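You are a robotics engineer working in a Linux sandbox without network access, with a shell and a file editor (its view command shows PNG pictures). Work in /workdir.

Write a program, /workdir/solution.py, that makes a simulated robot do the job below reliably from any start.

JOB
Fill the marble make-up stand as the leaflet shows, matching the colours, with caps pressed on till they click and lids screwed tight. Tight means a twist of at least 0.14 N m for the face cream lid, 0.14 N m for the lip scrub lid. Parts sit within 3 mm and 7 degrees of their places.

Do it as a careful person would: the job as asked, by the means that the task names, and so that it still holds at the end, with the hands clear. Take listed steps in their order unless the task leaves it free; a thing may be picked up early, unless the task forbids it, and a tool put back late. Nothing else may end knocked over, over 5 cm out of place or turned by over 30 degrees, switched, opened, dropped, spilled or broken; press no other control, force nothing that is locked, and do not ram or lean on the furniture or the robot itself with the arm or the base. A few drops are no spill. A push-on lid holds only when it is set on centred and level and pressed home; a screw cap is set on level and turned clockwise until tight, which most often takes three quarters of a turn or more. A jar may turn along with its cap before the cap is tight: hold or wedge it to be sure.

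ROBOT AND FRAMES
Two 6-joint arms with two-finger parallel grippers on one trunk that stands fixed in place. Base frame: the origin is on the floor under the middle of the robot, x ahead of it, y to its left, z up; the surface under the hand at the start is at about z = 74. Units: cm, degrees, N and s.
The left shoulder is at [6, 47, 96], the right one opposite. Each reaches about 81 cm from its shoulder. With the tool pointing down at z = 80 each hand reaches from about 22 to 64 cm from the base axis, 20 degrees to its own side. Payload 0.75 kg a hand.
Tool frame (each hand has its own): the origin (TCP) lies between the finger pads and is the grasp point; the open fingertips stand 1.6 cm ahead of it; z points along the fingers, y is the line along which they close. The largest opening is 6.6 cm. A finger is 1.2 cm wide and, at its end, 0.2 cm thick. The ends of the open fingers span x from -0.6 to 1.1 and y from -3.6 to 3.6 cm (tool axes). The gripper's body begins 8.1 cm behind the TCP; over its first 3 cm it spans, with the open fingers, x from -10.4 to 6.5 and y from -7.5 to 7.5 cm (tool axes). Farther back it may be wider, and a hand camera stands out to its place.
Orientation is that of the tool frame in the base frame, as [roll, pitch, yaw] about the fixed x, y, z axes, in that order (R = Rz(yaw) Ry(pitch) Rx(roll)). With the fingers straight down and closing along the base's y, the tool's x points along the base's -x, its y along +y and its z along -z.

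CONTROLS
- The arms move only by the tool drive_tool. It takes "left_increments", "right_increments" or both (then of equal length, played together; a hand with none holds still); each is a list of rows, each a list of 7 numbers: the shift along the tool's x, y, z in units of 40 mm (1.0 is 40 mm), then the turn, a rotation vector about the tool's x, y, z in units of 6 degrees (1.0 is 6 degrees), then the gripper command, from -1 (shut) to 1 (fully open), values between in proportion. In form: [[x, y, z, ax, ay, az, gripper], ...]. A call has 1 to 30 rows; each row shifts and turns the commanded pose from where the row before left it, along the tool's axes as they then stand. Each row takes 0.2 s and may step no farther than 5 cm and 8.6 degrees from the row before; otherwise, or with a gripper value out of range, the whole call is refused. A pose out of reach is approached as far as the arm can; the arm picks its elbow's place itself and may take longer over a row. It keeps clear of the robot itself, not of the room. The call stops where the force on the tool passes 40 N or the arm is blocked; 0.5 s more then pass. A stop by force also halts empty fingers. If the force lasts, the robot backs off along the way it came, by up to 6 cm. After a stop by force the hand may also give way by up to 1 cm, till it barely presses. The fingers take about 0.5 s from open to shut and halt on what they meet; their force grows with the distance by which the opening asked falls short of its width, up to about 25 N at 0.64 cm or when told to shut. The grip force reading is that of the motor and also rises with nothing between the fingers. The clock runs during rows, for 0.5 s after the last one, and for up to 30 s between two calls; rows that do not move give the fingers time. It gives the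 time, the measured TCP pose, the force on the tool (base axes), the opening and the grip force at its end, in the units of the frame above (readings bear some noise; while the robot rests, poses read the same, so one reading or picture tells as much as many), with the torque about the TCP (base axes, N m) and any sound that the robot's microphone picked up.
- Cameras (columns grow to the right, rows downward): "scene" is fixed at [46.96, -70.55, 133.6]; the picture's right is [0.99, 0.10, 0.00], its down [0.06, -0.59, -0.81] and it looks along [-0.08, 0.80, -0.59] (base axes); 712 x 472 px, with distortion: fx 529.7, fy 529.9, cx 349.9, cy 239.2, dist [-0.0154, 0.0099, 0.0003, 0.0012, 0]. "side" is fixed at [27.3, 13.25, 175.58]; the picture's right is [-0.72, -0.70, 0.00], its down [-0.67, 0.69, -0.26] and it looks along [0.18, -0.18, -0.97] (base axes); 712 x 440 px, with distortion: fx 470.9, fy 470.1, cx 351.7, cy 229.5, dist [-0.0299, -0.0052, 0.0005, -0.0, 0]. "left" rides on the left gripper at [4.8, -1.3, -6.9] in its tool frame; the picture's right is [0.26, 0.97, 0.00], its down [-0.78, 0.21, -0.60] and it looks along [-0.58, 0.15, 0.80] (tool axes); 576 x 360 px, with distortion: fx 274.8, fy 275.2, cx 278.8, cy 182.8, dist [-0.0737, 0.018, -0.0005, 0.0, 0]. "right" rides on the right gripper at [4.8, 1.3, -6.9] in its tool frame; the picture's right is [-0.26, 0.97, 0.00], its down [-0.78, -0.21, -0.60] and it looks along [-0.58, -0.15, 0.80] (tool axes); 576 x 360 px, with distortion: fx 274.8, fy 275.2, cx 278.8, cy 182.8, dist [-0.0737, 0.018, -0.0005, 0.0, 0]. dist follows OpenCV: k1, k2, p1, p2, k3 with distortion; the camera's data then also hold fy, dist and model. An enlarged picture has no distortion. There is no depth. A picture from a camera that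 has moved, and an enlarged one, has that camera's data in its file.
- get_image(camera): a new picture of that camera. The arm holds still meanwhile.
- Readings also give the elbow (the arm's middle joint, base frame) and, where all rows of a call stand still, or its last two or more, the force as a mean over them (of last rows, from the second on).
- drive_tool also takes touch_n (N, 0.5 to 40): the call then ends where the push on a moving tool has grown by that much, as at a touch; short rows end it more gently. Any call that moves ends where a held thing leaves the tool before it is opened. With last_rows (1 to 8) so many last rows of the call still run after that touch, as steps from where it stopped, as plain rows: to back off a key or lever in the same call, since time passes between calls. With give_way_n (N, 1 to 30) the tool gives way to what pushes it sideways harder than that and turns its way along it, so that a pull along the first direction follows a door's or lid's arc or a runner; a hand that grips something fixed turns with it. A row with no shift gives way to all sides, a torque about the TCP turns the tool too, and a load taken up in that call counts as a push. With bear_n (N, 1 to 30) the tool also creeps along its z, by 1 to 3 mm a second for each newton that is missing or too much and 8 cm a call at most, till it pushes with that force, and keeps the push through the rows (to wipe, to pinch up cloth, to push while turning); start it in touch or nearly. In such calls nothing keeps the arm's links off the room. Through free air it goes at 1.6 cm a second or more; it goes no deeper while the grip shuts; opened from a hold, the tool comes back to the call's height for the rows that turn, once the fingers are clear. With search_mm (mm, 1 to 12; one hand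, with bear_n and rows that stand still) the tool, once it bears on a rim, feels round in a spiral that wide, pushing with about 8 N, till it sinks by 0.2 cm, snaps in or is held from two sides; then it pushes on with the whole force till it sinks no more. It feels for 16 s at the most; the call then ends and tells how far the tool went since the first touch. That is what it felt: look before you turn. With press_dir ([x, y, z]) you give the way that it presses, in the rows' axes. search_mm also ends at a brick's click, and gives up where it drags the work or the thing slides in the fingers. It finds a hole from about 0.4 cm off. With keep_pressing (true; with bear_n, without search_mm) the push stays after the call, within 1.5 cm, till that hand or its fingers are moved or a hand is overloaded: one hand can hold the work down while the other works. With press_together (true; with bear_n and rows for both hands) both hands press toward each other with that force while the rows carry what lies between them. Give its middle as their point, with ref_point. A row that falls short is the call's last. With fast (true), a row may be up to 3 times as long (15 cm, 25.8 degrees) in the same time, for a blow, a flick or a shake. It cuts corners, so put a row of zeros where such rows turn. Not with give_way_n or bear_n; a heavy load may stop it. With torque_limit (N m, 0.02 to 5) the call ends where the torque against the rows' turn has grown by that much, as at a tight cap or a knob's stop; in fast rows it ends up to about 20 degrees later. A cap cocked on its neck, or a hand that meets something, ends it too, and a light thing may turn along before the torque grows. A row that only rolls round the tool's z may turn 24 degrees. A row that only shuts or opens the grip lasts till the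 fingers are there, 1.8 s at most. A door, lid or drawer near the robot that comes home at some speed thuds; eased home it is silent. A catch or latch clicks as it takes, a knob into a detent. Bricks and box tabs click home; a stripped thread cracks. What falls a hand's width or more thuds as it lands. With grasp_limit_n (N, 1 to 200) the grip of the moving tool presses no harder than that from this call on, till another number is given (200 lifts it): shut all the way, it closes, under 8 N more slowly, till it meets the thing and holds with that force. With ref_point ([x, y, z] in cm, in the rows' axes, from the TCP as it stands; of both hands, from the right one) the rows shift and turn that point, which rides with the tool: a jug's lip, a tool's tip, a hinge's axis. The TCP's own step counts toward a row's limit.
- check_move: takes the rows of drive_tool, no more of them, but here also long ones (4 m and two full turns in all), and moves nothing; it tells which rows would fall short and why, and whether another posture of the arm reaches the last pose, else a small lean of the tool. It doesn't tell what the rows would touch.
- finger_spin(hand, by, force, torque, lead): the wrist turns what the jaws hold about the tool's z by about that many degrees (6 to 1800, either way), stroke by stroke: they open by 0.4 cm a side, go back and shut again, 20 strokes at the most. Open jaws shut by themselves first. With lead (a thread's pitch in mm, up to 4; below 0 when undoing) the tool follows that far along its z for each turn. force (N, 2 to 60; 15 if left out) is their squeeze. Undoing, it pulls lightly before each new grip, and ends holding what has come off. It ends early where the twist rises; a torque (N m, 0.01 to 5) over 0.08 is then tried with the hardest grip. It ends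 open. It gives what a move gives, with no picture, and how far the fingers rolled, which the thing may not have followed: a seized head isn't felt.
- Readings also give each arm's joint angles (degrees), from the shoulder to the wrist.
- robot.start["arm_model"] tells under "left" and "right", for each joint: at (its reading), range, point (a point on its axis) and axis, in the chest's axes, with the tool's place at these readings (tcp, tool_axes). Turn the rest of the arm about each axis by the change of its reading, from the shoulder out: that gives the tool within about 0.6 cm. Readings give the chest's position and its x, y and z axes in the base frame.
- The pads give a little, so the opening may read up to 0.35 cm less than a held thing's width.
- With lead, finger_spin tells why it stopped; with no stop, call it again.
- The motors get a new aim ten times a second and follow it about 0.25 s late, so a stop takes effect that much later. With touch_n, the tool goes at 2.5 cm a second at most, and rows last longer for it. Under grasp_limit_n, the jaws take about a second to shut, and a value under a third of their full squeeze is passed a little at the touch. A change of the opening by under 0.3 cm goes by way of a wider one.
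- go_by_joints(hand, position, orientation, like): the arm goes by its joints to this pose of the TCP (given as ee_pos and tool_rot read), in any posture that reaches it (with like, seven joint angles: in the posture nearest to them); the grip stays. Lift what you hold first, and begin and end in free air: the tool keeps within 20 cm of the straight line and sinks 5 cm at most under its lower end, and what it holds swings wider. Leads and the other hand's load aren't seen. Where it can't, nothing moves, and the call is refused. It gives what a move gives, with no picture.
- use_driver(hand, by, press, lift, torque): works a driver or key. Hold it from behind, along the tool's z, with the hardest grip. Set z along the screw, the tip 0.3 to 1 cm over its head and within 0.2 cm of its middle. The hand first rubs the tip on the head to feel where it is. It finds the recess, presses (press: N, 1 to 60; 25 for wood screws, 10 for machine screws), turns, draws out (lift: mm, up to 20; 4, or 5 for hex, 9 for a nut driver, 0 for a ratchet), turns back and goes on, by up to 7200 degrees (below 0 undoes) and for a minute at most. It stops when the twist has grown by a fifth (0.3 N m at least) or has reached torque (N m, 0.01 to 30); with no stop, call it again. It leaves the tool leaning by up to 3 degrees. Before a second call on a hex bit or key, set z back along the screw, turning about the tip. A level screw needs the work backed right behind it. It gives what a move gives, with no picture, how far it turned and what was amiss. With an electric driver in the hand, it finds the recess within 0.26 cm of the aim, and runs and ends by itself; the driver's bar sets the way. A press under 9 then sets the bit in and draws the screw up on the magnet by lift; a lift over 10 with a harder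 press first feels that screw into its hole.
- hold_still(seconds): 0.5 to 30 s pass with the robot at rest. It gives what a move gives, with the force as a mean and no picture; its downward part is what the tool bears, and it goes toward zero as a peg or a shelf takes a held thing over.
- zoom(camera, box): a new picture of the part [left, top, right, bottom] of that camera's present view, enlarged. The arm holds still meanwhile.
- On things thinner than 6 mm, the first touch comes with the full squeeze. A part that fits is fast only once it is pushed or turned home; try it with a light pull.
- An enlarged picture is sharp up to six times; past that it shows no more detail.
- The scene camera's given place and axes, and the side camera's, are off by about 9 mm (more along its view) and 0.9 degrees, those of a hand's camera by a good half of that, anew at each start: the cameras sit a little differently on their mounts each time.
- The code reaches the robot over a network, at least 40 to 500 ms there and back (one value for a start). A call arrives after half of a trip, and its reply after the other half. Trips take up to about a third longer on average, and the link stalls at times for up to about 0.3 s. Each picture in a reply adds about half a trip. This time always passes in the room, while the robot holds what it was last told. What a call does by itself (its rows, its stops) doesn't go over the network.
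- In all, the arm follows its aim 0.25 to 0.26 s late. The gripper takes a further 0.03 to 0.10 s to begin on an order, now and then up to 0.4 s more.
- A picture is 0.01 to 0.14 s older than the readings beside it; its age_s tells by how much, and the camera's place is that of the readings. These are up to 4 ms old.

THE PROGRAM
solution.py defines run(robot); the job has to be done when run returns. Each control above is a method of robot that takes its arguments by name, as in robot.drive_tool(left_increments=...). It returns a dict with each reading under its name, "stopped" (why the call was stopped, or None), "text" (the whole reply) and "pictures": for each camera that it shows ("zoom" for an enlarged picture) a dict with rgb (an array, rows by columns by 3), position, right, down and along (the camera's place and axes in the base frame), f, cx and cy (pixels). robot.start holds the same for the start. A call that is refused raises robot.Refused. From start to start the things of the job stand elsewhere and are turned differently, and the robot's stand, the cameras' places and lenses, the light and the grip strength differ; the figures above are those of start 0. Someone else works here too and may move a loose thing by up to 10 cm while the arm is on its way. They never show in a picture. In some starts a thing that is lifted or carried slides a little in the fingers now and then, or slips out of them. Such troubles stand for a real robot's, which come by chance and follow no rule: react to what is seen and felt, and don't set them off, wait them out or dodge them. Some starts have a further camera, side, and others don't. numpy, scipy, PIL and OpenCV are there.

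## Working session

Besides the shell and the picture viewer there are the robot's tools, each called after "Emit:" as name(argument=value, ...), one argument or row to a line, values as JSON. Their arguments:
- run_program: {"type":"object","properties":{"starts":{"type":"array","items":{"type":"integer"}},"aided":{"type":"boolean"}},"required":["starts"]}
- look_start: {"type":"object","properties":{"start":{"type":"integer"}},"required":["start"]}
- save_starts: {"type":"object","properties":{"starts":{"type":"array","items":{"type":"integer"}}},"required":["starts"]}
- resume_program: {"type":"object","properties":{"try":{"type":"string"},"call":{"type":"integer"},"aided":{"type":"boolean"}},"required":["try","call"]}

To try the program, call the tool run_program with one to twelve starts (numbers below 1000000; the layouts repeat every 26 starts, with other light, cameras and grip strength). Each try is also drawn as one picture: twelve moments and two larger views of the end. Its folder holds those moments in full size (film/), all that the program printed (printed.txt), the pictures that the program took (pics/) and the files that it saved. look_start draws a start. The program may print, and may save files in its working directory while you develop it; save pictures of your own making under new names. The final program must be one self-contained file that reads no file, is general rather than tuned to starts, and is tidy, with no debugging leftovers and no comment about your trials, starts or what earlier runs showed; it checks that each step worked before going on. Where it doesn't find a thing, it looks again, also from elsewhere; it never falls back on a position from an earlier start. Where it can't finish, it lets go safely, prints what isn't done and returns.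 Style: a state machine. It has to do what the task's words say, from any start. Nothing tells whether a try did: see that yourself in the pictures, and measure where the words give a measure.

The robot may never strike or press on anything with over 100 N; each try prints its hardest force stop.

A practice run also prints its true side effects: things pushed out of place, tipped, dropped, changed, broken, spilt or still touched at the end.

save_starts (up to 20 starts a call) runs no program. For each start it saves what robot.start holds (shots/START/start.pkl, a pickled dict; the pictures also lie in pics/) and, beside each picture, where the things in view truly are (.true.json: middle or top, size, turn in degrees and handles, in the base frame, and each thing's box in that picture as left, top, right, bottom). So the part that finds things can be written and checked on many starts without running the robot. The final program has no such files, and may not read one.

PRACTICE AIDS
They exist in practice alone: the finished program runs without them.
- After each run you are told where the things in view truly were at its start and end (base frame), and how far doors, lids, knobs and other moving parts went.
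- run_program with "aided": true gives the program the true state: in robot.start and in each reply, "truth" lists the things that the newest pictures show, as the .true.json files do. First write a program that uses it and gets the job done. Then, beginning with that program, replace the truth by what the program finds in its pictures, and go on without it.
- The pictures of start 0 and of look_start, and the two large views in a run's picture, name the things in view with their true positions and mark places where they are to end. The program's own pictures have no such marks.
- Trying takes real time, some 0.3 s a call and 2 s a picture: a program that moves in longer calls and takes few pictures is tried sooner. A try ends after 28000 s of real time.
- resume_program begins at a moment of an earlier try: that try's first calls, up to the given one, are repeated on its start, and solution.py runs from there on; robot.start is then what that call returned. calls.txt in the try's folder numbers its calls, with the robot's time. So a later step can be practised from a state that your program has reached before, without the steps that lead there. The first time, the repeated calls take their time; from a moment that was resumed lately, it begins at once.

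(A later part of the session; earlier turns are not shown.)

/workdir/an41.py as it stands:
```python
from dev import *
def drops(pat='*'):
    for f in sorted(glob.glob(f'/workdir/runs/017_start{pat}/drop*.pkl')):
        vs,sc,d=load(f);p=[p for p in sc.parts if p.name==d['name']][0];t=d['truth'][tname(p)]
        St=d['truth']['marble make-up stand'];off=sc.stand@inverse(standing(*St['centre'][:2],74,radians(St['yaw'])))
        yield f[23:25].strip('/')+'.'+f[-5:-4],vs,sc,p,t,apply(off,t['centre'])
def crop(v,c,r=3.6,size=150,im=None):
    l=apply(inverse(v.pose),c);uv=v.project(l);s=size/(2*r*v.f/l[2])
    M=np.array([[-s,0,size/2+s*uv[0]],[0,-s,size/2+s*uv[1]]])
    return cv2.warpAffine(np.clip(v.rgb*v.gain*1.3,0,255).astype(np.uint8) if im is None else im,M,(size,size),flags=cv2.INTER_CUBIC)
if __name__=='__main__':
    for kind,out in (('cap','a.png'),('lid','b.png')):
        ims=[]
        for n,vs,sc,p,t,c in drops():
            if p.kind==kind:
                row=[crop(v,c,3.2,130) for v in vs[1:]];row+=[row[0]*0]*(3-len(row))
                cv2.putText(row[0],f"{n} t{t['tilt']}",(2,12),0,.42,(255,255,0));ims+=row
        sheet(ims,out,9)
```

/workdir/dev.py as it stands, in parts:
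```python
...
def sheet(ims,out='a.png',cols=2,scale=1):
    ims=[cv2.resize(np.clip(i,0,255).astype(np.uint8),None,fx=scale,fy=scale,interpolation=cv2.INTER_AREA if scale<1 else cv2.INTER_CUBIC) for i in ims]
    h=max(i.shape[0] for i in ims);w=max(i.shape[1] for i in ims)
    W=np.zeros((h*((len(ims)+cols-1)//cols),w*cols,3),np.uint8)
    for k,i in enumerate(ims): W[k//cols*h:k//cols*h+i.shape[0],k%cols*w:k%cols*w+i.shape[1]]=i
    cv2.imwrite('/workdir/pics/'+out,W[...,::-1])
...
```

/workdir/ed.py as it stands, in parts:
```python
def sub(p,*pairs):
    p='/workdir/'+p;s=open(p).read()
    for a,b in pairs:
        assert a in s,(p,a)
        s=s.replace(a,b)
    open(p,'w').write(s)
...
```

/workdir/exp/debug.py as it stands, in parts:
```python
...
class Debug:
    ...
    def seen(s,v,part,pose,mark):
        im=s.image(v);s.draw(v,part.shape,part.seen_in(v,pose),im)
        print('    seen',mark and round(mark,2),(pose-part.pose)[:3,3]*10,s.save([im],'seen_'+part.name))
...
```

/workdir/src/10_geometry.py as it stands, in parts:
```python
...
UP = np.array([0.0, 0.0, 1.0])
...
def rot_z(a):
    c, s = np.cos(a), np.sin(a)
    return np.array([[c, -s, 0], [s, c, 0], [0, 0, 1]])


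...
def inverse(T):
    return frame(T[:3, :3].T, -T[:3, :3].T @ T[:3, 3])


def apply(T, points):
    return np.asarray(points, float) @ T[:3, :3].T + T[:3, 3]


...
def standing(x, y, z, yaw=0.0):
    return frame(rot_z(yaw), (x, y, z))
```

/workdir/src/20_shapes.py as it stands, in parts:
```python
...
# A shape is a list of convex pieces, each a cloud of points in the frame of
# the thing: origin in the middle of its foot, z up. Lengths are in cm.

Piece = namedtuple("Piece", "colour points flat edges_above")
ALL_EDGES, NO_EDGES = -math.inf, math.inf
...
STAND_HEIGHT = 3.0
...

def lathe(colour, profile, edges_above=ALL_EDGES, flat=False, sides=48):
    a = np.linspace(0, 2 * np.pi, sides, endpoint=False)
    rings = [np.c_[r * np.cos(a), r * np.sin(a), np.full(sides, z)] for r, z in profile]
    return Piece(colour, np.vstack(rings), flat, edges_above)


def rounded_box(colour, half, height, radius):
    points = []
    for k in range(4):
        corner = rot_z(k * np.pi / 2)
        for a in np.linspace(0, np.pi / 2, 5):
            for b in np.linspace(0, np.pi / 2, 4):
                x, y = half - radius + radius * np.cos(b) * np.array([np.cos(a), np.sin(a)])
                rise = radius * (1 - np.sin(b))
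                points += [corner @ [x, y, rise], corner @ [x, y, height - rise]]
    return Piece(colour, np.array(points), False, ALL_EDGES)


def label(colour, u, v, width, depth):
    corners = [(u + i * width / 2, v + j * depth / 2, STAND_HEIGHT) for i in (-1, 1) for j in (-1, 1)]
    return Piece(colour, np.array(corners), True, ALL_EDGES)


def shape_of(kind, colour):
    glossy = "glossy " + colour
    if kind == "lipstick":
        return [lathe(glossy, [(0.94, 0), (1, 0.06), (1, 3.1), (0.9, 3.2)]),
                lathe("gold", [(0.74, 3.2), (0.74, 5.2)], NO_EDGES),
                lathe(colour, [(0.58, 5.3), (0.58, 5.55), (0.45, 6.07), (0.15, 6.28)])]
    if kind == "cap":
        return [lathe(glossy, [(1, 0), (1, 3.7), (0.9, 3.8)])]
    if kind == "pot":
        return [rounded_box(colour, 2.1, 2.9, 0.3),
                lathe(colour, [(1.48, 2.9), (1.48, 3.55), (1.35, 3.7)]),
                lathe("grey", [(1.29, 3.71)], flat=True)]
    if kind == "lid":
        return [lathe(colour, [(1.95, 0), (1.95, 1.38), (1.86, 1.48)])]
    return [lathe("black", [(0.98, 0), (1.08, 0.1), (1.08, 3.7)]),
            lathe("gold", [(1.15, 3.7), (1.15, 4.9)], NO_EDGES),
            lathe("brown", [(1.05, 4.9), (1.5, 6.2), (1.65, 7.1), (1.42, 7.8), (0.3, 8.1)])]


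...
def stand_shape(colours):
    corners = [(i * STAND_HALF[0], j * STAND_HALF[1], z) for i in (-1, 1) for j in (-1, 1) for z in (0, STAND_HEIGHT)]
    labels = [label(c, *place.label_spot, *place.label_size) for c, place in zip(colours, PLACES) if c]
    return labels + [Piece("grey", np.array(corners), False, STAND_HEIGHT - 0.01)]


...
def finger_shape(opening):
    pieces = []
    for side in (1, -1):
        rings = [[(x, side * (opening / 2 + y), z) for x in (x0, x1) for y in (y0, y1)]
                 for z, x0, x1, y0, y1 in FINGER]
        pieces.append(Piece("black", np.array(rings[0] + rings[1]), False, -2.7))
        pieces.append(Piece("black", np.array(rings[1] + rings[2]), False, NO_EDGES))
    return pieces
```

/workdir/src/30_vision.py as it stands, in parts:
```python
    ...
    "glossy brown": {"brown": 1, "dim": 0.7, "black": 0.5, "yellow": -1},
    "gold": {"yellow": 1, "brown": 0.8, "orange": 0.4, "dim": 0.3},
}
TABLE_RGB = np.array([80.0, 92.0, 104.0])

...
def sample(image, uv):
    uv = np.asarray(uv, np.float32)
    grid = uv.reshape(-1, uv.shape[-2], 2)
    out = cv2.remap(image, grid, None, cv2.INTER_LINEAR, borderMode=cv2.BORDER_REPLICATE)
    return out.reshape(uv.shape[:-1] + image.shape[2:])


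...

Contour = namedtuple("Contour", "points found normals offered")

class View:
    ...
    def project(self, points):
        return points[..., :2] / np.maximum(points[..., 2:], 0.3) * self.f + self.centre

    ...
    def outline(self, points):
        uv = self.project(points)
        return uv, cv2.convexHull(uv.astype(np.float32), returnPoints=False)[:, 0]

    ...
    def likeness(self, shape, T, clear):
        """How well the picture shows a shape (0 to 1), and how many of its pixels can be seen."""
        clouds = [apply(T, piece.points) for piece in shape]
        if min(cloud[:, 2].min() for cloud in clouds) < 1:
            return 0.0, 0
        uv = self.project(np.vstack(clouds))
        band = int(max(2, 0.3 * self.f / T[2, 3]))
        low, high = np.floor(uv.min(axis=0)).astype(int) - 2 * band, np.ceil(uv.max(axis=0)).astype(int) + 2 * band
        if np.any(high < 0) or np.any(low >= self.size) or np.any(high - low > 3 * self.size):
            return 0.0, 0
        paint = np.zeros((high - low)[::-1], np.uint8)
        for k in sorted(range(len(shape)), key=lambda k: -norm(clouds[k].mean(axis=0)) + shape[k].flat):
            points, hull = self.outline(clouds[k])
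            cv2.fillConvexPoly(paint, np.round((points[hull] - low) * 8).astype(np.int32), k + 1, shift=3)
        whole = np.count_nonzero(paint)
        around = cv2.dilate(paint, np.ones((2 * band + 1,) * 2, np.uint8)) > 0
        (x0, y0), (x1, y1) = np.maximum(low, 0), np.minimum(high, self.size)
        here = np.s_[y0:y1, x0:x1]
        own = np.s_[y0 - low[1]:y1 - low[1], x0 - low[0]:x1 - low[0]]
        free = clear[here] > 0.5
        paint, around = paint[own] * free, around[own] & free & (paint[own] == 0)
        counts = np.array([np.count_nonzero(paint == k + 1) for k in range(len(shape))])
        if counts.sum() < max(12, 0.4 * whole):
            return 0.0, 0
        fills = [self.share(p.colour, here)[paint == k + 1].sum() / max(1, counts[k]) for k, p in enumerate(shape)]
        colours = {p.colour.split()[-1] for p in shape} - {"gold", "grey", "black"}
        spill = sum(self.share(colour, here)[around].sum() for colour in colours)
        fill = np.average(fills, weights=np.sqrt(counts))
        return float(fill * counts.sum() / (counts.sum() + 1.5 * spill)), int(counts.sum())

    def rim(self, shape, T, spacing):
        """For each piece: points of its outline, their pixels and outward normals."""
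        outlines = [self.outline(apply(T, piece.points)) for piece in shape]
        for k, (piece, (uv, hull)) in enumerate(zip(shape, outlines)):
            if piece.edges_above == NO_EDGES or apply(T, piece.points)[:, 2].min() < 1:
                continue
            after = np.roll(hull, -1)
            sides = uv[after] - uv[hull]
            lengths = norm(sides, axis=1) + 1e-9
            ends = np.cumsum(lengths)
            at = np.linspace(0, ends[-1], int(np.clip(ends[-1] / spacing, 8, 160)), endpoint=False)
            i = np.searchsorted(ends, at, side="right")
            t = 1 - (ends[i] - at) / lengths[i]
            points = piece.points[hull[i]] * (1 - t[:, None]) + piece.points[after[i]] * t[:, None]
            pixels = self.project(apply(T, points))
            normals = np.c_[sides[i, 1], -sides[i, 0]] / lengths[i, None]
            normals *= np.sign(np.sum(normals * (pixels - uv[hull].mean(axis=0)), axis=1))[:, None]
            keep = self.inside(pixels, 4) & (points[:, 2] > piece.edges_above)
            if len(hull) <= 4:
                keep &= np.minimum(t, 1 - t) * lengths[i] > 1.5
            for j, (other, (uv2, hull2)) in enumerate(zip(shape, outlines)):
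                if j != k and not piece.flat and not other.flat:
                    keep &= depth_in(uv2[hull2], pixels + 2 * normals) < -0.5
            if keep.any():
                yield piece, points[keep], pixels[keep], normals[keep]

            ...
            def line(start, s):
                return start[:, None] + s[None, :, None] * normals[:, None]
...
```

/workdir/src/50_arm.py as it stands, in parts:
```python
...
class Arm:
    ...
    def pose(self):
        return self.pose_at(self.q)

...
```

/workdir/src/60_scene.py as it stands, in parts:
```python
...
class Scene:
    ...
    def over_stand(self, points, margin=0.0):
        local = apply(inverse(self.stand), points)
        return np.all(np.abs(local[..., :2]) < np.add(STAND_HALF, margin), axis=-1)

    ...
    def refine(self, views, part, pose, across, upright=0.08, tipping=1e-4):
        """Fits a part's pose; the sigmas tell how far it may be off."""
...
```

```bash
cd /workdir && cat exp/debug.py; cat an40.py; cat ed.py
```

```text
import resource,pickle,time,traceback
np.set_printoptions(precision=1,suppress=True,linewidth=170)
class Debug:
    def __init__(s): s.n=0;s.job=None;s.T={};s.t0=time.time()
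    def tname(s,p):
        pre={'teal':'face cream','yellow':'lip scrub'}
        return 'powder brush' if p.kind=='brush' else f'{pre[p.colour]} {p.kind}' if p.colour in pre else f'{p.colour} lipstick'+(' cap' if p.kind=='cap' else '')
    def reply(s): return max((a.reply for a in s.job.arms),key=lambda r:r['time_s'])
    def truth(s,name):
        t=[t for t in s.reply().get('truth') or [] if t['name']==name];return t[0] if t else s.T.get(name)
    def say(s,*a): print('   ',*a)
    def rel(s,part):
        t=s.truth(s.tname(part))
        return f"TRUE {t['centre']} foot {t['foot_top_z'][0]} tilt {t['tilt']} yaw {t['yaw']}" if t else ''
    def state(s,job,state):
        s.job=job;L=job.leg;s.st=state.name
        if state.name=='PICK': print(f"== t={s.reply()['time_s']} real={time.time()-s.t0:.0f} cpu={time.process_time():.0f} mem={resource.getrusage(0).ru_maxrss//1024} PICK {job.part.name} at {job.part.pose[:3,3]} {L.arm.side} cost {L.cost:.1f} tilt {np.degrees(np.arctan2(-L.pick[2,0],-L.pick[2,2])):.0f} grip {L.grip.height} halt {None if L.halt is None else (L.halt[:3,3],round(lean(L.halt)))}")
        elif state.name in('SEARCH','RECOVER','INSPECT','FINISH'): print('==',s.reply()['time_s'],state.name,job.part and job.part.name,job.part and s.rel(job.part))
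    def trouble(s,e):
        if not isinstance(e,Trouble): print(traceback.format_exc())
        print('!!',s.reply().get('heard',''),end=' ')
    def hand(s,job,tag):
        a=job.arm;r=a.reply;o=a.offset(job.tool,job.held[:3,3])*10 if tag in('gate','down','pressed') else ''
        print('   ',tag,o,'op',a.opening,'push',a.push,s.rel(job.part),a.heard)
    def turn(s,job,total):
        t=s.truth(s.tname(job.part));a=job.arm
        if a.roll_torque>.17 or total%120==0: print('    turn',total,'tw %.2f'%a.roll_torque,(t['foot_top_z'][0],t['yaw'],t['tilt']) if t else '',a.reply.get('heard',''))
    def draw(s,v,shape,T,im,col=(0,255,0)):
        for p in shape:
            P=apply(T,p.points)
            if P[:,2].min()<.5: continue
            uv,h=v.outline(P); cv2.polylines(im,[np.round(np.clip(uv[h],-1e4,1e4)*16).astype(np.int32)],True,col,1,cv2.LINE_AA,4)
    def image(s,v): return np.clip(v.rgb*v.gain*1.25,0,255).astype(np.uint8).copy()
    def save(s,ims,tag):
        s.n+=1;h=min(i.shape[0] for i in ims);cv2.imwrite(f'd{s.n:03d}_{tag}.jpg'.replace(' ','_'),np.hstack([i[:h][::-1,::-1] for i in ims])[...,::-1]);return f'd{s.n}'
    def seen(s,v,part,pose,mark):
        im=s.image(v);s.draw(v,part.shape,part.seen_in(v,pose),im)
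        print('    seen',mark and round(mark,2),(pose-part.pose)[:3,3]*10,s.save([im],'seen_'+part.name))
    def seat(s,views,part,pose,mark,off):
        ims=[s.image(v) for v in views]
        for v,im in zip(views,ims): s.draw(v,part.shape,part.seen_in(v,pose),im)
        print('    seat',mark and round(mark,2),off[:3]*10,'lean %.1f'%lean(pose),s.save(ims,'seat_'+part.name))
    def found(s,scene,part,mark):
        t=s.truth(s.tname(part));e=norm(part.middle()-t['centre']) if t else -1
        if s.job.part or e>.3 or mark<.6: print('    found',part.name,'%.2f'%mark,part.middle(),'lean %.0f'%lean(part.pose),'err %.2f'%e,s.rel(part))
    def updated(s,v,scene,gone,marks):
        low={p.name:round(m,2) for p,m in marks.items() if m is not None and m<.4}
        if gone or low:
            im=s.image(v)
            for p in scene.known(): s.draw(v,p.shape,p.seen_in(v,p.pose),im)
            print('    update gone',[(p.name,s.rel(p)) for p in gone],low,s.save([im],'update'))
    def held(s,S,items):
        ims=[s.image(v) for v in S.views];sh=[];x=S.x
        for v,shape,pose,clear in items:
            im=ims[S.views.index(v)];s.draw(v,shape,pose(x),im);c=v.contour(shape,pose(x),3,clear);sh.append(f'{(np.abs(v.misfit(c,pose(x)))<1.5).sum()}/{c.offered}')
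            for p in c.found: cv2.circle(im,tuple(np.round(p).astype(int)),1,(255,0,255),-1)
        P=S.tool@S.slipped(x[3:9]);t=s.truth(s.tname(S.part));St=s.truth('marble make-up stand');e=''
        if t and St: e=f"err {(S.part.middle(P)-t['centre']-(S.stand(x)[:3,3]+UP*1.5-St['centre']))*10} truetilt {t['tilt']}"
        print('    held stand',x[:2]*10,'slip',x[3:6]*10,np.degrees(x[6:9]),*(['base',x[9:11]*10,np.degrees(x[11:13])] if S.base else []),*sh,'lean %.1f'%lean(P),e,s.save(ims,'held_'+S.part.name))
    def keep(s,scene,views):
        s.k=getattr(s,'k',0)+1
        if s.k<12 and views: pickle.dump(dict(views=[dict(pic=v.pic,gain=v.gain,pose=v.pose,tool=v.tool,clear=v.clear>.5,opening=v.opening) for v in views],truth=dict(s.T),stand=scene.stand,leaflet=scene.leaflet,colours=scene.colours,parts=[(p.pose,p.placed) for p in scene.parts]),open(f'views{s.k:02d}.pkl','wb'))
    def watch(s,arm,r):
        job=s.job
        if not job: return
        held=s.tname(job.part) if job.part and job.leg and (job.held is not None or s.st in('TIGHTEN','RELEASE')) else None
        for t in r.get('truth') or []:
            n=t['name'];o=s.T.get(n);s.T[n]=t
            if n==held:
                if arm is job.arm and job.held is not None and s.st in('PICK','CARRY','AIM'):
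                    rel=apply(inverse(arm.pose),t['centre'])
                    if s.inhand is not None and norm(rel-s.inhand)>(1.2 if s.st=='CARRY' else .45): print('    ~~',r['time_s'],s.st,'INHAND',n,(rel-s.inhand)*10,t['centre'],'tilt',t['tilt'],'op',arm.opening,'stop',r['stopped'],r.get('heard',''))
                    s.inhand=rel
            elif o and (norm(np.subtract(t['centre'],o['centre']))>.35 or abs(t['tilt']-o['tilt'])>8): print('    ~~',r['time_s'],s.st,'MOVED',n,o['centre'],'->',t['centre'],'tilt',t['tilt'],'yaw',t['yaw'],r.get('heard',''))
        if not held: s.inhand=None
        if r.get('stopped'): print('    ~~',r['time_s'],'STOP',r['stopped'],'op',arm.opening,'tcp',arm.pose[:3,3],r.get('heard',''))
DEBUG=Debug();DEBUG.inhand=None;DEBUG.st=''
_read=Arm.read
def _rd(a,r): _read(a,r);DEBUG.watch(a,r)
Arm.read=_rd
_vi=View.__init__
def _v(v,pic,gain): _vi(v,pic,gain);v.pic=dict(rgb=v.rgb,f=pic['f'],cx=pic['cx'],cy=pic['cy'])
View.__init__=_v
_run=run
def run(robot):
    try: _run(robot)
    finally: print(' '*2500)
from dev import *
class R: pass
LEAF={0:(70.2,10.6,-75),1:(68,15,-92.5),2:(71.7,1,-87),3:(73.4,1,-87),4:(72.8,11.5,-76),5:(70.1,8.6,-85),6:(74.6,0,-83),7:(73.5,8.8,-91),8:(73,9,-85),9:(70.2,14,-81),10:(76.4,5.7,-88),11:(75.9,12.5,-94),12:(70.4,14,-86)}
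def layout(k):
    r=R();r.start=pickle.load(open(f'shots/{k}/start.pkl','rb'));arms=[Arm(r,h) for h in('left','right')]
    TR=sum((json.load(open(f))['things'] for f in glob.glob(f'shots/{k}/pics/*.true.json')),[])
    sc=Scene();sc.colours=STICK_COLOURS+POT_COLOURS;sc.stand=tp(TR,'marble make-up stand');sc.leaflet=standing(*LEAF[k][:2],74,radians(LEAF[k][2]))
    for p in sc.parts:
        try: p.pose=tp(TR,tname(p))
        except IndexError: pass
    return arms,sc
def sim(k,prep=None):
    arms,sc=layout(k);t0=time.time();out=[]
    if prep: prep(sc)
    job=Job.__new__(Job);job.arms,job.scene,job.part=arms,sc,None
    for n in range(60):
        leg=job.next_leg()
        if leg is None: break
        p=job.part=leg.part;tl=np.degrees(np.arctan2(-(leg.pick[2,0]),-leg.pick[2,2]))
        out.append(p.colour[:3]+p.kind[:3]+f':{leg.arm.side[0]}{tl:.0f}'+(f'({leg.cost:.0f})' if leg.halt is None else f'>{leg.halt[0,3]:.0f},{leg.halt[1,3]:.0f}'+'L'*int(lying(leg.halt))))
        sc.note(p,sc.goal_of(p) if leg.halt is None else leg.halt,leg.halt is None)
    print(k,' '.join(out),'UNDONE',[p.name for p in sc.parts if not p.placed],round(time.time()-t0),flush=True)
if __name__=='__main__':
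  for k in map(int,sys.argv[1:]): sim(k)
def sub(p,*pairs):
    p='/workdir/'+p;s=open(p).read()
    for a,b in pairs:
        assert a in s,(p,a)
        s=s.replace(a,b)
    open(p,'w').write(s)
def cut(p,a,b,new):
    p='/workdir/'+p;s=open(p).read();i=s.index(a);j=s.index(b,i) if b else len(s)
    open(p,'w').write(s[:i]+new+s[j:])
```

```bash
cd /workdir && python3 an41.py && python3 -c "
from an41 import *
for n,vs,sc,p,t,c in drops():
    print(n,p.name,len(vs),np.round(c,1),t['tilt'],t['yaw'],t['foot_top_z'],sc.over_stand(c))
print(t)
"
```

```text
0.1 orange cap 4 [ 38.4 -25.9  75. ] 90 -25.0 [73.6, 76.4] False
0.2 brown cap 4 [ 49.4 -10.2  75. ] 90 -55.0 [73.8, 76.3] False
0.3 pink cap 4 [48.6 -0.7 77.3] 109 4.0 [75.5, 79.1] True
0.4 teal lid 4 [57.5 24.5 74.7] 0 -90.0 [74.0, 75.5] False
0.5 yellow lid 4 [ 53.3 -28.   74.7] 0 -81.0 [74.0, 75.5] False
0.6 brown lipstick 4 [34.9 25.1 75. ] 90 -66.0 [73.7, 76.4] False
0.7 red lipstick 4 [52.7 23.3 77.2] 0 -84.0 [74.0, 80.3] False
0.8 yellow pot 4 [61.2 32.3 76.1] 90 92.0 [74.0, 78.2] False
0.9 brush 4 [ 55.3 -14.   75.4] 85 -92.0 [73.0, 77.8] False
10.1 red cap 4 [39.8  4.5 75. ] 90 -150.0 [73.8, 76.2] False
10.2 purple cap 4 [ 54.2 -16.5  75. ] 90 -31.0 [73.8, 76.3] False
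10.3 orange cap 4 [38.6 -9.8 75. ] 90 -142.0 [73.7, 76.4] False
10.4 teal lid 4 [56.  15.  77.2] 21 -93.0 [75.7, 78.7] True
10.5 yellow lid 4 [ 57.4 -14.6  74.7] 180 62.0 [74.0, 75.5] False
10.6 brown lipstick 4 [39.2 25.  75. ] 90 9.0 [73.9, 76.1] False
10.7 purple lipstick 4 [47.8 32.7 75. ] 90 14.0 [73.8, 76.2] False
10.8 yellow pot 4 [66.5 29.4 75.8] 0 -86.0 [74.0, 77.7] False
10.9 brush 4 [ 69.4 -17.9  75.4] 85 -15.0 [72.9, 77.9] False
11.1 red cap 4 [45.7 -4.4 75.9] 0 -24.0 [74.0, 77.8] False
11.2 pink cap 4 [44.8 -8.1 75. ] 90 -16.0 [73.7, 76.3] False
11.3 orange cap 4 [ 41.4 -10.9  75.9] 0 -99.0 [74.0, 77.8] False
11.4 teal lid 4 [55.5 26.9 74.7] 180 17.0 [74.0, 75.5] False
11.5 yellow lid 4 [ 62.4 -19.1  74.7] 0 -53.0 [74.0, 75.5] False
11.6 orange lipstick 4 [46.7 35.2 75. ] 90 -88.0 [73.9, 76.1] False
11.7 red lipstick 4 [52.5 23.  75. ] 90 37.0 [73.8, 76.2] False
11.8 brush 4 [ 58.9 -12.3  75.4] 85 -25.0 [73.1, 77.7] False
12.1 brown cap 4 [ 50.5 -15.6  75. ] 90 -59.0 [73.6, 76.4] False
12.2 red cap 4 [ 45.4 -13.9  75. ] 90 -149.0 [73.6, 76.4] False
12.3 pink cap 4 [55.4 -0.4 78. ] 90 -47.0 [76.7, 79.3] True
12.4 teal lid 4 [50.9 30.  74.7] 0 -47.0 [74.0, 75.5] False
12.5 yellow lid 4 [ 38.  -24.5  74.7] 180 -66.0 [74.0, 75.5] False
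12.6 brown lipstick 4 [34.9 21.2 75. ] 90 -86.0 [73.9, 76.1] False
12.7 orange lipstick 4 [56.7 22.3 75. ] 90 -60.0 [73.8, 76.2] False
12.8 teal pot 4 [30.5 -4.5 76.1] 90 -86.0 [74.0, 78.2] False
12.9 brush 4 [ 68.8 -12.2  75.4] 85 -144.0 [72.9, 78.0] False
2.1 red cap 4 [ 37.4 -11.   75. ] 90 -107.0 [73.6, 76.4] False
2.2 purple cap 4 [ 48.5 -17.1  75. ] 90 -37.0 [73.6, 76.4] False
2.3 orange cap 4 [44.3 -7.8 78.9] 0 -103.0 [77.0, 80.8] True
2.4 teal lid 4 [45.9 11.6 76. ] 90 74.0 [73.3, 78.6] False
2.5 yellow lid 4 [ 62.9 -11.5  74.7] 180 -138.0 [74.0, 75.5] False
2.6 red lipstick 4 [56.6 30.2 75. ] 90 5.0 [73.7, 76.3] False
2.7 purple lipstick 4 [43.2 17.6 75. ] 90 151.0 [73.6, 76.4] False
2.8 teal pot 4 [52.7 -9.6 78.8] 0 -76.0 [77.0, 80.7] True
2.9 brush 4 [72.6 -4.4 75.4] 85 -179.0 [72.9, 77.9] False
4.1 red cap 4 [ 39.4 -16.2  75. ] 90 177.0 [73.8, 76.2] False
4.2 purple cap 4 [53.5 -9.2 78. ] 89 -176.0 [76.5, 79.4] True
4.3 pink cap 4 [ 43.4 -30.1  75. ] 90 157.0 [74.0, 76.0] False
4.4 teal lid 4 [54.5 20.1 74.7] 0 -32.0 [74.0, 75.5] False
4.5 yellow lid 3 [ 72.6 -34.9  74.7] 180 93.0 [74.0, 75.5] False
4.6 pink lipstick 4 [29.8 29.  75. ] 90 -148.0 [73.9, 76.1] False
4.7 teal pot 4 [49.4 -5.4 78.8] 0 -48.0 [77.0, 80.7] True
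4.8 brush 4 [32.4 25.7 75.4] 85 -94.0 [72.9, 78.0] False
7.1 brown cap 4 [ 45.6 -22.4  75. ] 90 164.0 [73.6, 76.4] False
7.2 purple cap 4 [43.7 -4.2 75. ] 90 -130.0 [73.6, 76.4] False
7.3 pink cap 4 [ 42.  -13.5  75. ] 90 -12.0 [73.7, 76.3] False
7.4 teal lid 4 [39.2 32.4 74.7] 180 -162.0 [74.0, 75.5] False
7.5 yellow lid 4 [57.7 -9.1 74.7] 180 113.0 [74.0, 75.5] False
7.6 brown lipstick 4 [40.8 16.1 75. ] 90 -90.0 [73.9, 76.1] False
7.7 orange lipstick 4 [50.9 33.  75. ] 90 19.0 [73.9, 76.1] False
7.8 yellow pot 4 [59.9 21.8 78.8] 0 -131.0 [77.0, 80.7] True
7.9 brush 4 [73.1 -2.  77.5] 133 -97.0 [73.4, 81.7] False
9.1 orange cap 4 [49.8  1.4 78.9] 0 -38.0 [77.0, 80.8] True
9.2 purple cap 4 [53.  -1.3 78.9] 0 -52.0 [77.0, 80.8] True
9.3 brown cap 4 [53.6 -7.2 78.9] 0 -45.0 [77.0, 80.8] True
9.4 teal lid 4 [59.6 35.6 74.7] 0 -104.0 [74.0, 75.5] False
9.5 yellow lid 4 [51.3 -4.6 77.7] 180 25.0 [77.0, 78.5] True
9.6 red lipstick 4 [54.  28.8 75. ] 90 -171.0 [73.6, 76.4] False
9.7 orange lipstick 4 [57.4 16.2 80.2] 0 -20.0 [77.0, 83.3] True
9.8 yellow pot 4 [59.8 27.1 75.8] 0 -100.0 [74.0, 77.7] False
9.9 brush 4 [53.   8.2 78.4] 85 -121.0 [76.3, 80.5] True
{'name': 'powder brush', 'centre': [52.7, 7.5, 78.4], 'size': [3.3, 3.3, 8.1], 'yaw': -121.0, 'tilt': 85, 'foot_top_z': [76.3, 80.5]}
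```

View /workdir/pics/a.png

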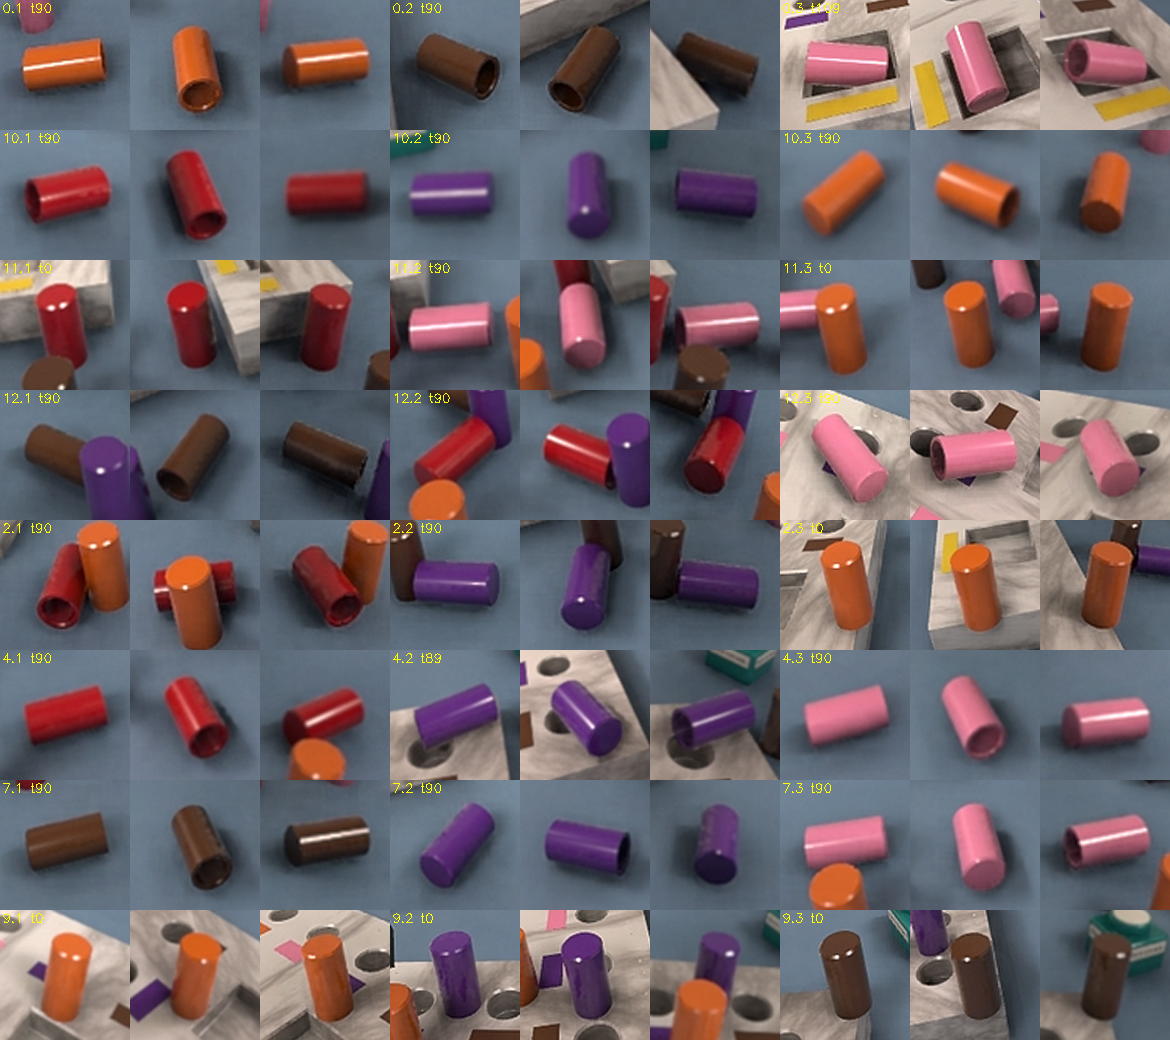

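View /workdir/pics/b.png

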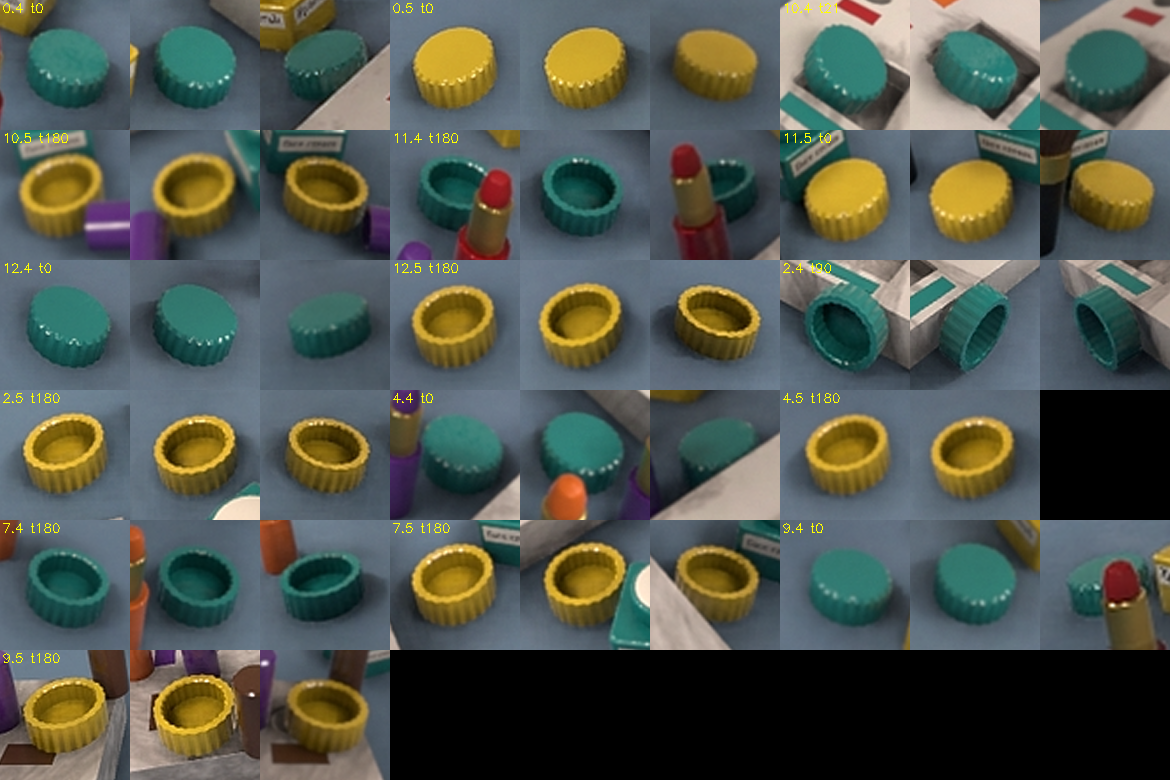

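```bash
cd /workdir && cp -r src old/src_v2 && grep -h "  seen" runs/016_*/printed.txt | awk '{print $2}' | sort -n | awk '{a[NR]=$1} END{print NR; for(i=1;i<=25;i++) printf "%s ",a[i]; print ""; print a[int(NR*.1)],a[int(NR*.25)],a[int(NR*.5)]}'; grep -h -B3 "left the tool" runs/016_*/printed.txt | head -20; python3 - <<'E'
from an41 import *
ims=[]
for n,vs,sc,p,t,c in drops():
    if p.kind=='pot':
        row=[crop(v,c,4.2,160) for v in vs[1:]];row+=[row[0]*0]*(3-len(row))
        cv2.putText(row[0],f"{n} t{t['tilt']}",(2,12),0,.42,(255,255,0));ims+=row
sheet(ims,'a.png',6)
E
```

```text
263
-0.0 -0.0 None None None None None None None None None None None None None None None None None None None None None None None 
None 0.73 0.84
    seen 0.84 [-0.4 -0.8  0.2] d99
    shut  op 4.1 push 1.6 TRUE [33.8, 14.7, 75.9] foot 74.0 tilt 0 yaw -180.0 
    ~~ 2548.3 CARRY MOVED purple lipstick [37.8, 0.0, 77.2] -> [37.4, -0.4, 77.2] tilt 0 yaw 164.0 
    ~~ 2548.3 CARRY INHAND lip scrub pot [174.7  71.9  36.1] [34.5, 3.8, 76.1] tilt 90 op 0.01 stop stopped in row 1 (right hand): the held thing left the tool; the commanded pose is now the measured one 
    ~~ 2548.3 STOP stopped in row 1 (right hand): the held thing left the tool; the commanded pose is now the measured one op 0.01 tcp [49.3 -0.6 88.8] 
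!!  carry, yellow pot: stopped in row 1 (right hand): the held thing left the tool; the commanded pose is now the measured one
```

View /workdir/pics/a.png

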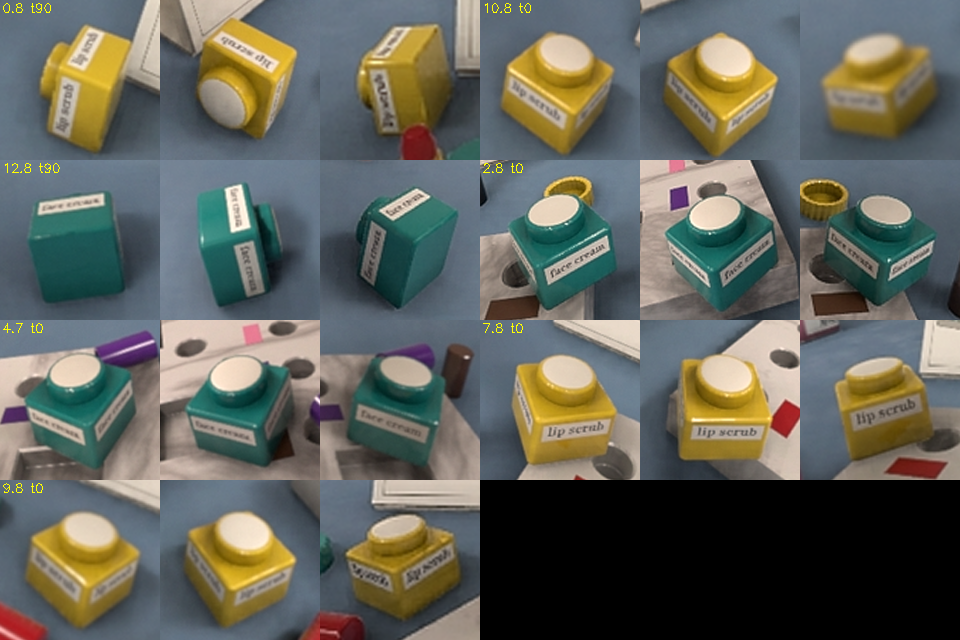

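```bash
cd /workdir && python3 - <<'E'
from an41 import *
ims=[]
for n,vs,sc,p,t,c in drops():
    if p.kind=='pot' and t['tilt']==0:
        T=standing(c[0],c[1],c[2]-1.85,radians(t['yaw']));T=sc.refine(vs[1:],p,T,.5)
        for v in vs[1:3]:
            k=max(range(4),key=lambda k:(T[:3,:3]@rot_z(k*np.pi/2))[:,0]@(v.pose[:3,3]-c))
            y,z=np.meshgrid(np.arange(-2.5,2.5,.025),np.arange(3.25,-.25,-.025))
            P=np.stack([np.full_like(y,2.1),y,z],-1)@rot_z(k*np.pi/2).T
            im=np.clip(sample(v.rgb,v.project(apply(inverse(v.pose)@T,P)))*v.gain*1.3,0,255).astype(np.uint8).copy()
            for zz in (0,1,2,3): cv2.line(im,(0,int((3.25-zz)*40)),(12,int((3.25-zz)*40)),(255,0,0))
            cv2.rectangle(im,(int((2.5-1.75)*40),int((3.25-2.55)*40)),(int((2.5+1.75)*40),int((3.25-1.45)*40)),(255,0,255))
            ims.append(im)
sheet(ims,'a.png',5)
E
```

```text
(no output)
```

View /workdir/pics/a.png

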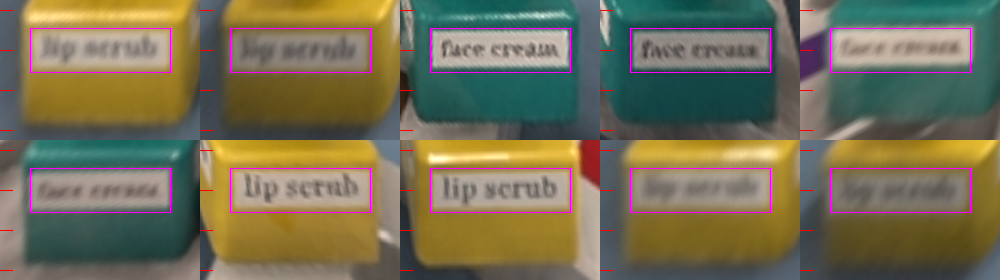

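```bash
cd /workdir && python3 - <<'E'
from ed import *
sub('src/20_shapes.py',
('''# the thing: origin in the middle of its foot, z up. Lengths are in cm.

Piece = namedtuple("Piece", "colour points flat edges_above")''','''# the thing: origin in the middle of its foot, z up. Lengths are in cm. A flat
# piece has a face, which is the direction from which it can be seen.

Piece = namedtuple("Piece", "colour points face edges_above")'''),
('def lathe(colour, profile, edges_above=ALL_EDGES, flat=False, sides=48):','def lathe(colour, profile, edges_above=ALL_EDGES, face=None, sides=48):'),
('return Piece(colour, np.vstack(rings), flat, edges_above)','return Piece(colour, np.vstack(rings), face, edges_above)'),
('return Piece(colour, np.array(points), False, ALL_EDGES)','return Piece(colour, np.array(points), None, ALL_EDGES)'),
('return Piece(colour, np.array(corners), True, ALL_EDGES)','return Piece(colour, np.array(corners), UP, ALL_EDGES)'),
('''        return [rounded_box(colour, 2.1, 2.9, 0.3),
                lathe(colour, [(1.48, 2.9), (1.48, 3.55), (1.35, 3.7)]),
                lathe("grey", [(1.29, 3.71)], flat=True)]''','''        strip = np.array([(2.1, y, z) for y in (-1.72, 1.72) for z in (1.57, 2.55)])
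        sides = [rot_z(k * np.pi / 2) for k in range(4)]
        return [rounded_box(colour, 2.1, 2.9, 0.3),
                lathe(colour, [(1.48, 2.9), (1.48, 3.55), (1.35, 3.7)]),
                lathe("grey", [(1.29, 3.71)], face=UP),
                *(Piece("printed grey", strip @ R.T, R[:, 0], NO_EDGES) for R in sides)]'''),
('np.array(corners), False, STAND_HEIGHT - 0.01)','np.array(corners), None, STAND_HEIGHT - 0.01)'),
('rings[1]), False, -2.7)','rings[1]), None, -2.7)'),('rings[2]), False, NO_EDGES)','rings[2]), None, NO_EDGES)'))
sub('src/30_vision.py',
('''"orange": 0.4, "dim": 0.3},
''','''"orange": 0.4, "dim": 0.3},
    "printed grey": {"grey": 1, "dim": 1, "black": 0.5, "brown": 0.5},
'''),
('''Contour = namedtuple(''','''def facing(shape, T):
    """The pieces of a shape that aren't turned away from the camera."""
    return [p for p in shape if p.face is None or (T[:3, :3] @ p.face) @ apply(T, p.points[0]) < 0]


Contour = namedtuple('''),
('''        clouds = [apply(T, piece.points) for piece in shape]
        if min''','''        shape = facing(shape, T)
        clouds = [apply(T, piece.points) for piece in shape]
        if min'''),
('key=lambda k: -norm(clouds[k].mean(axis=0)) + shape[k].flat):','key=lambda k: (shape[k].face is not None, -norm(clouds[k].mean(axis=0)))):'),
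('''        outlines = [self.outline(apply(T, piece.points)) for piece in shape]
''','''        shape = facing(shape, T)
        outlines = [self.outline(apply(T, piece.points)) for piece in shape]
'''),
('if j != k and not piece.flat and not other.flat:','if j != k and piece.face is None and other.face is None:'))
E
grep -n "flat" src/*.py; grep -h "  seen" runs/016_*/printed.txt | awk '$2!="None"{print $2}' | sort -n | head -40 | tr '\n' ' '; grep -h -A8 "PICK" runs/016_start1/printed.txt | head -60
```

```text
src/20_shapes.py:5:# the thing: origin in the middle of its foot, z up. Lengths are in cm. A flat
src/30_vision.py:122:        keep = np.flatnonzero(stats[1:, cv2.CC_STAT_AREA] >= 8) + 1
src/55_stand.py:28:        for a, b in itertools.product(np.flatnonzero(barred[i] == 0), np.flatnonzero(barred[j] == 0)):
-0.0 -0.0 0.01 0.57 0.61 0.61 0.62 0.63 0.65 0.65 0.66 0.66 0.68 0.69 0.69 0.7 0.71 0.71 0.73 0.73 0.73 0.73 0.74 0.74 0.74 0.74 0.74 0.74 0.75 0.75 0.75 0.75 0.76 0.76 0.77 0.77 0.77 0.77 0.77 0.78 grep: runs/016_start1/printed.txt: No such file or directory
```

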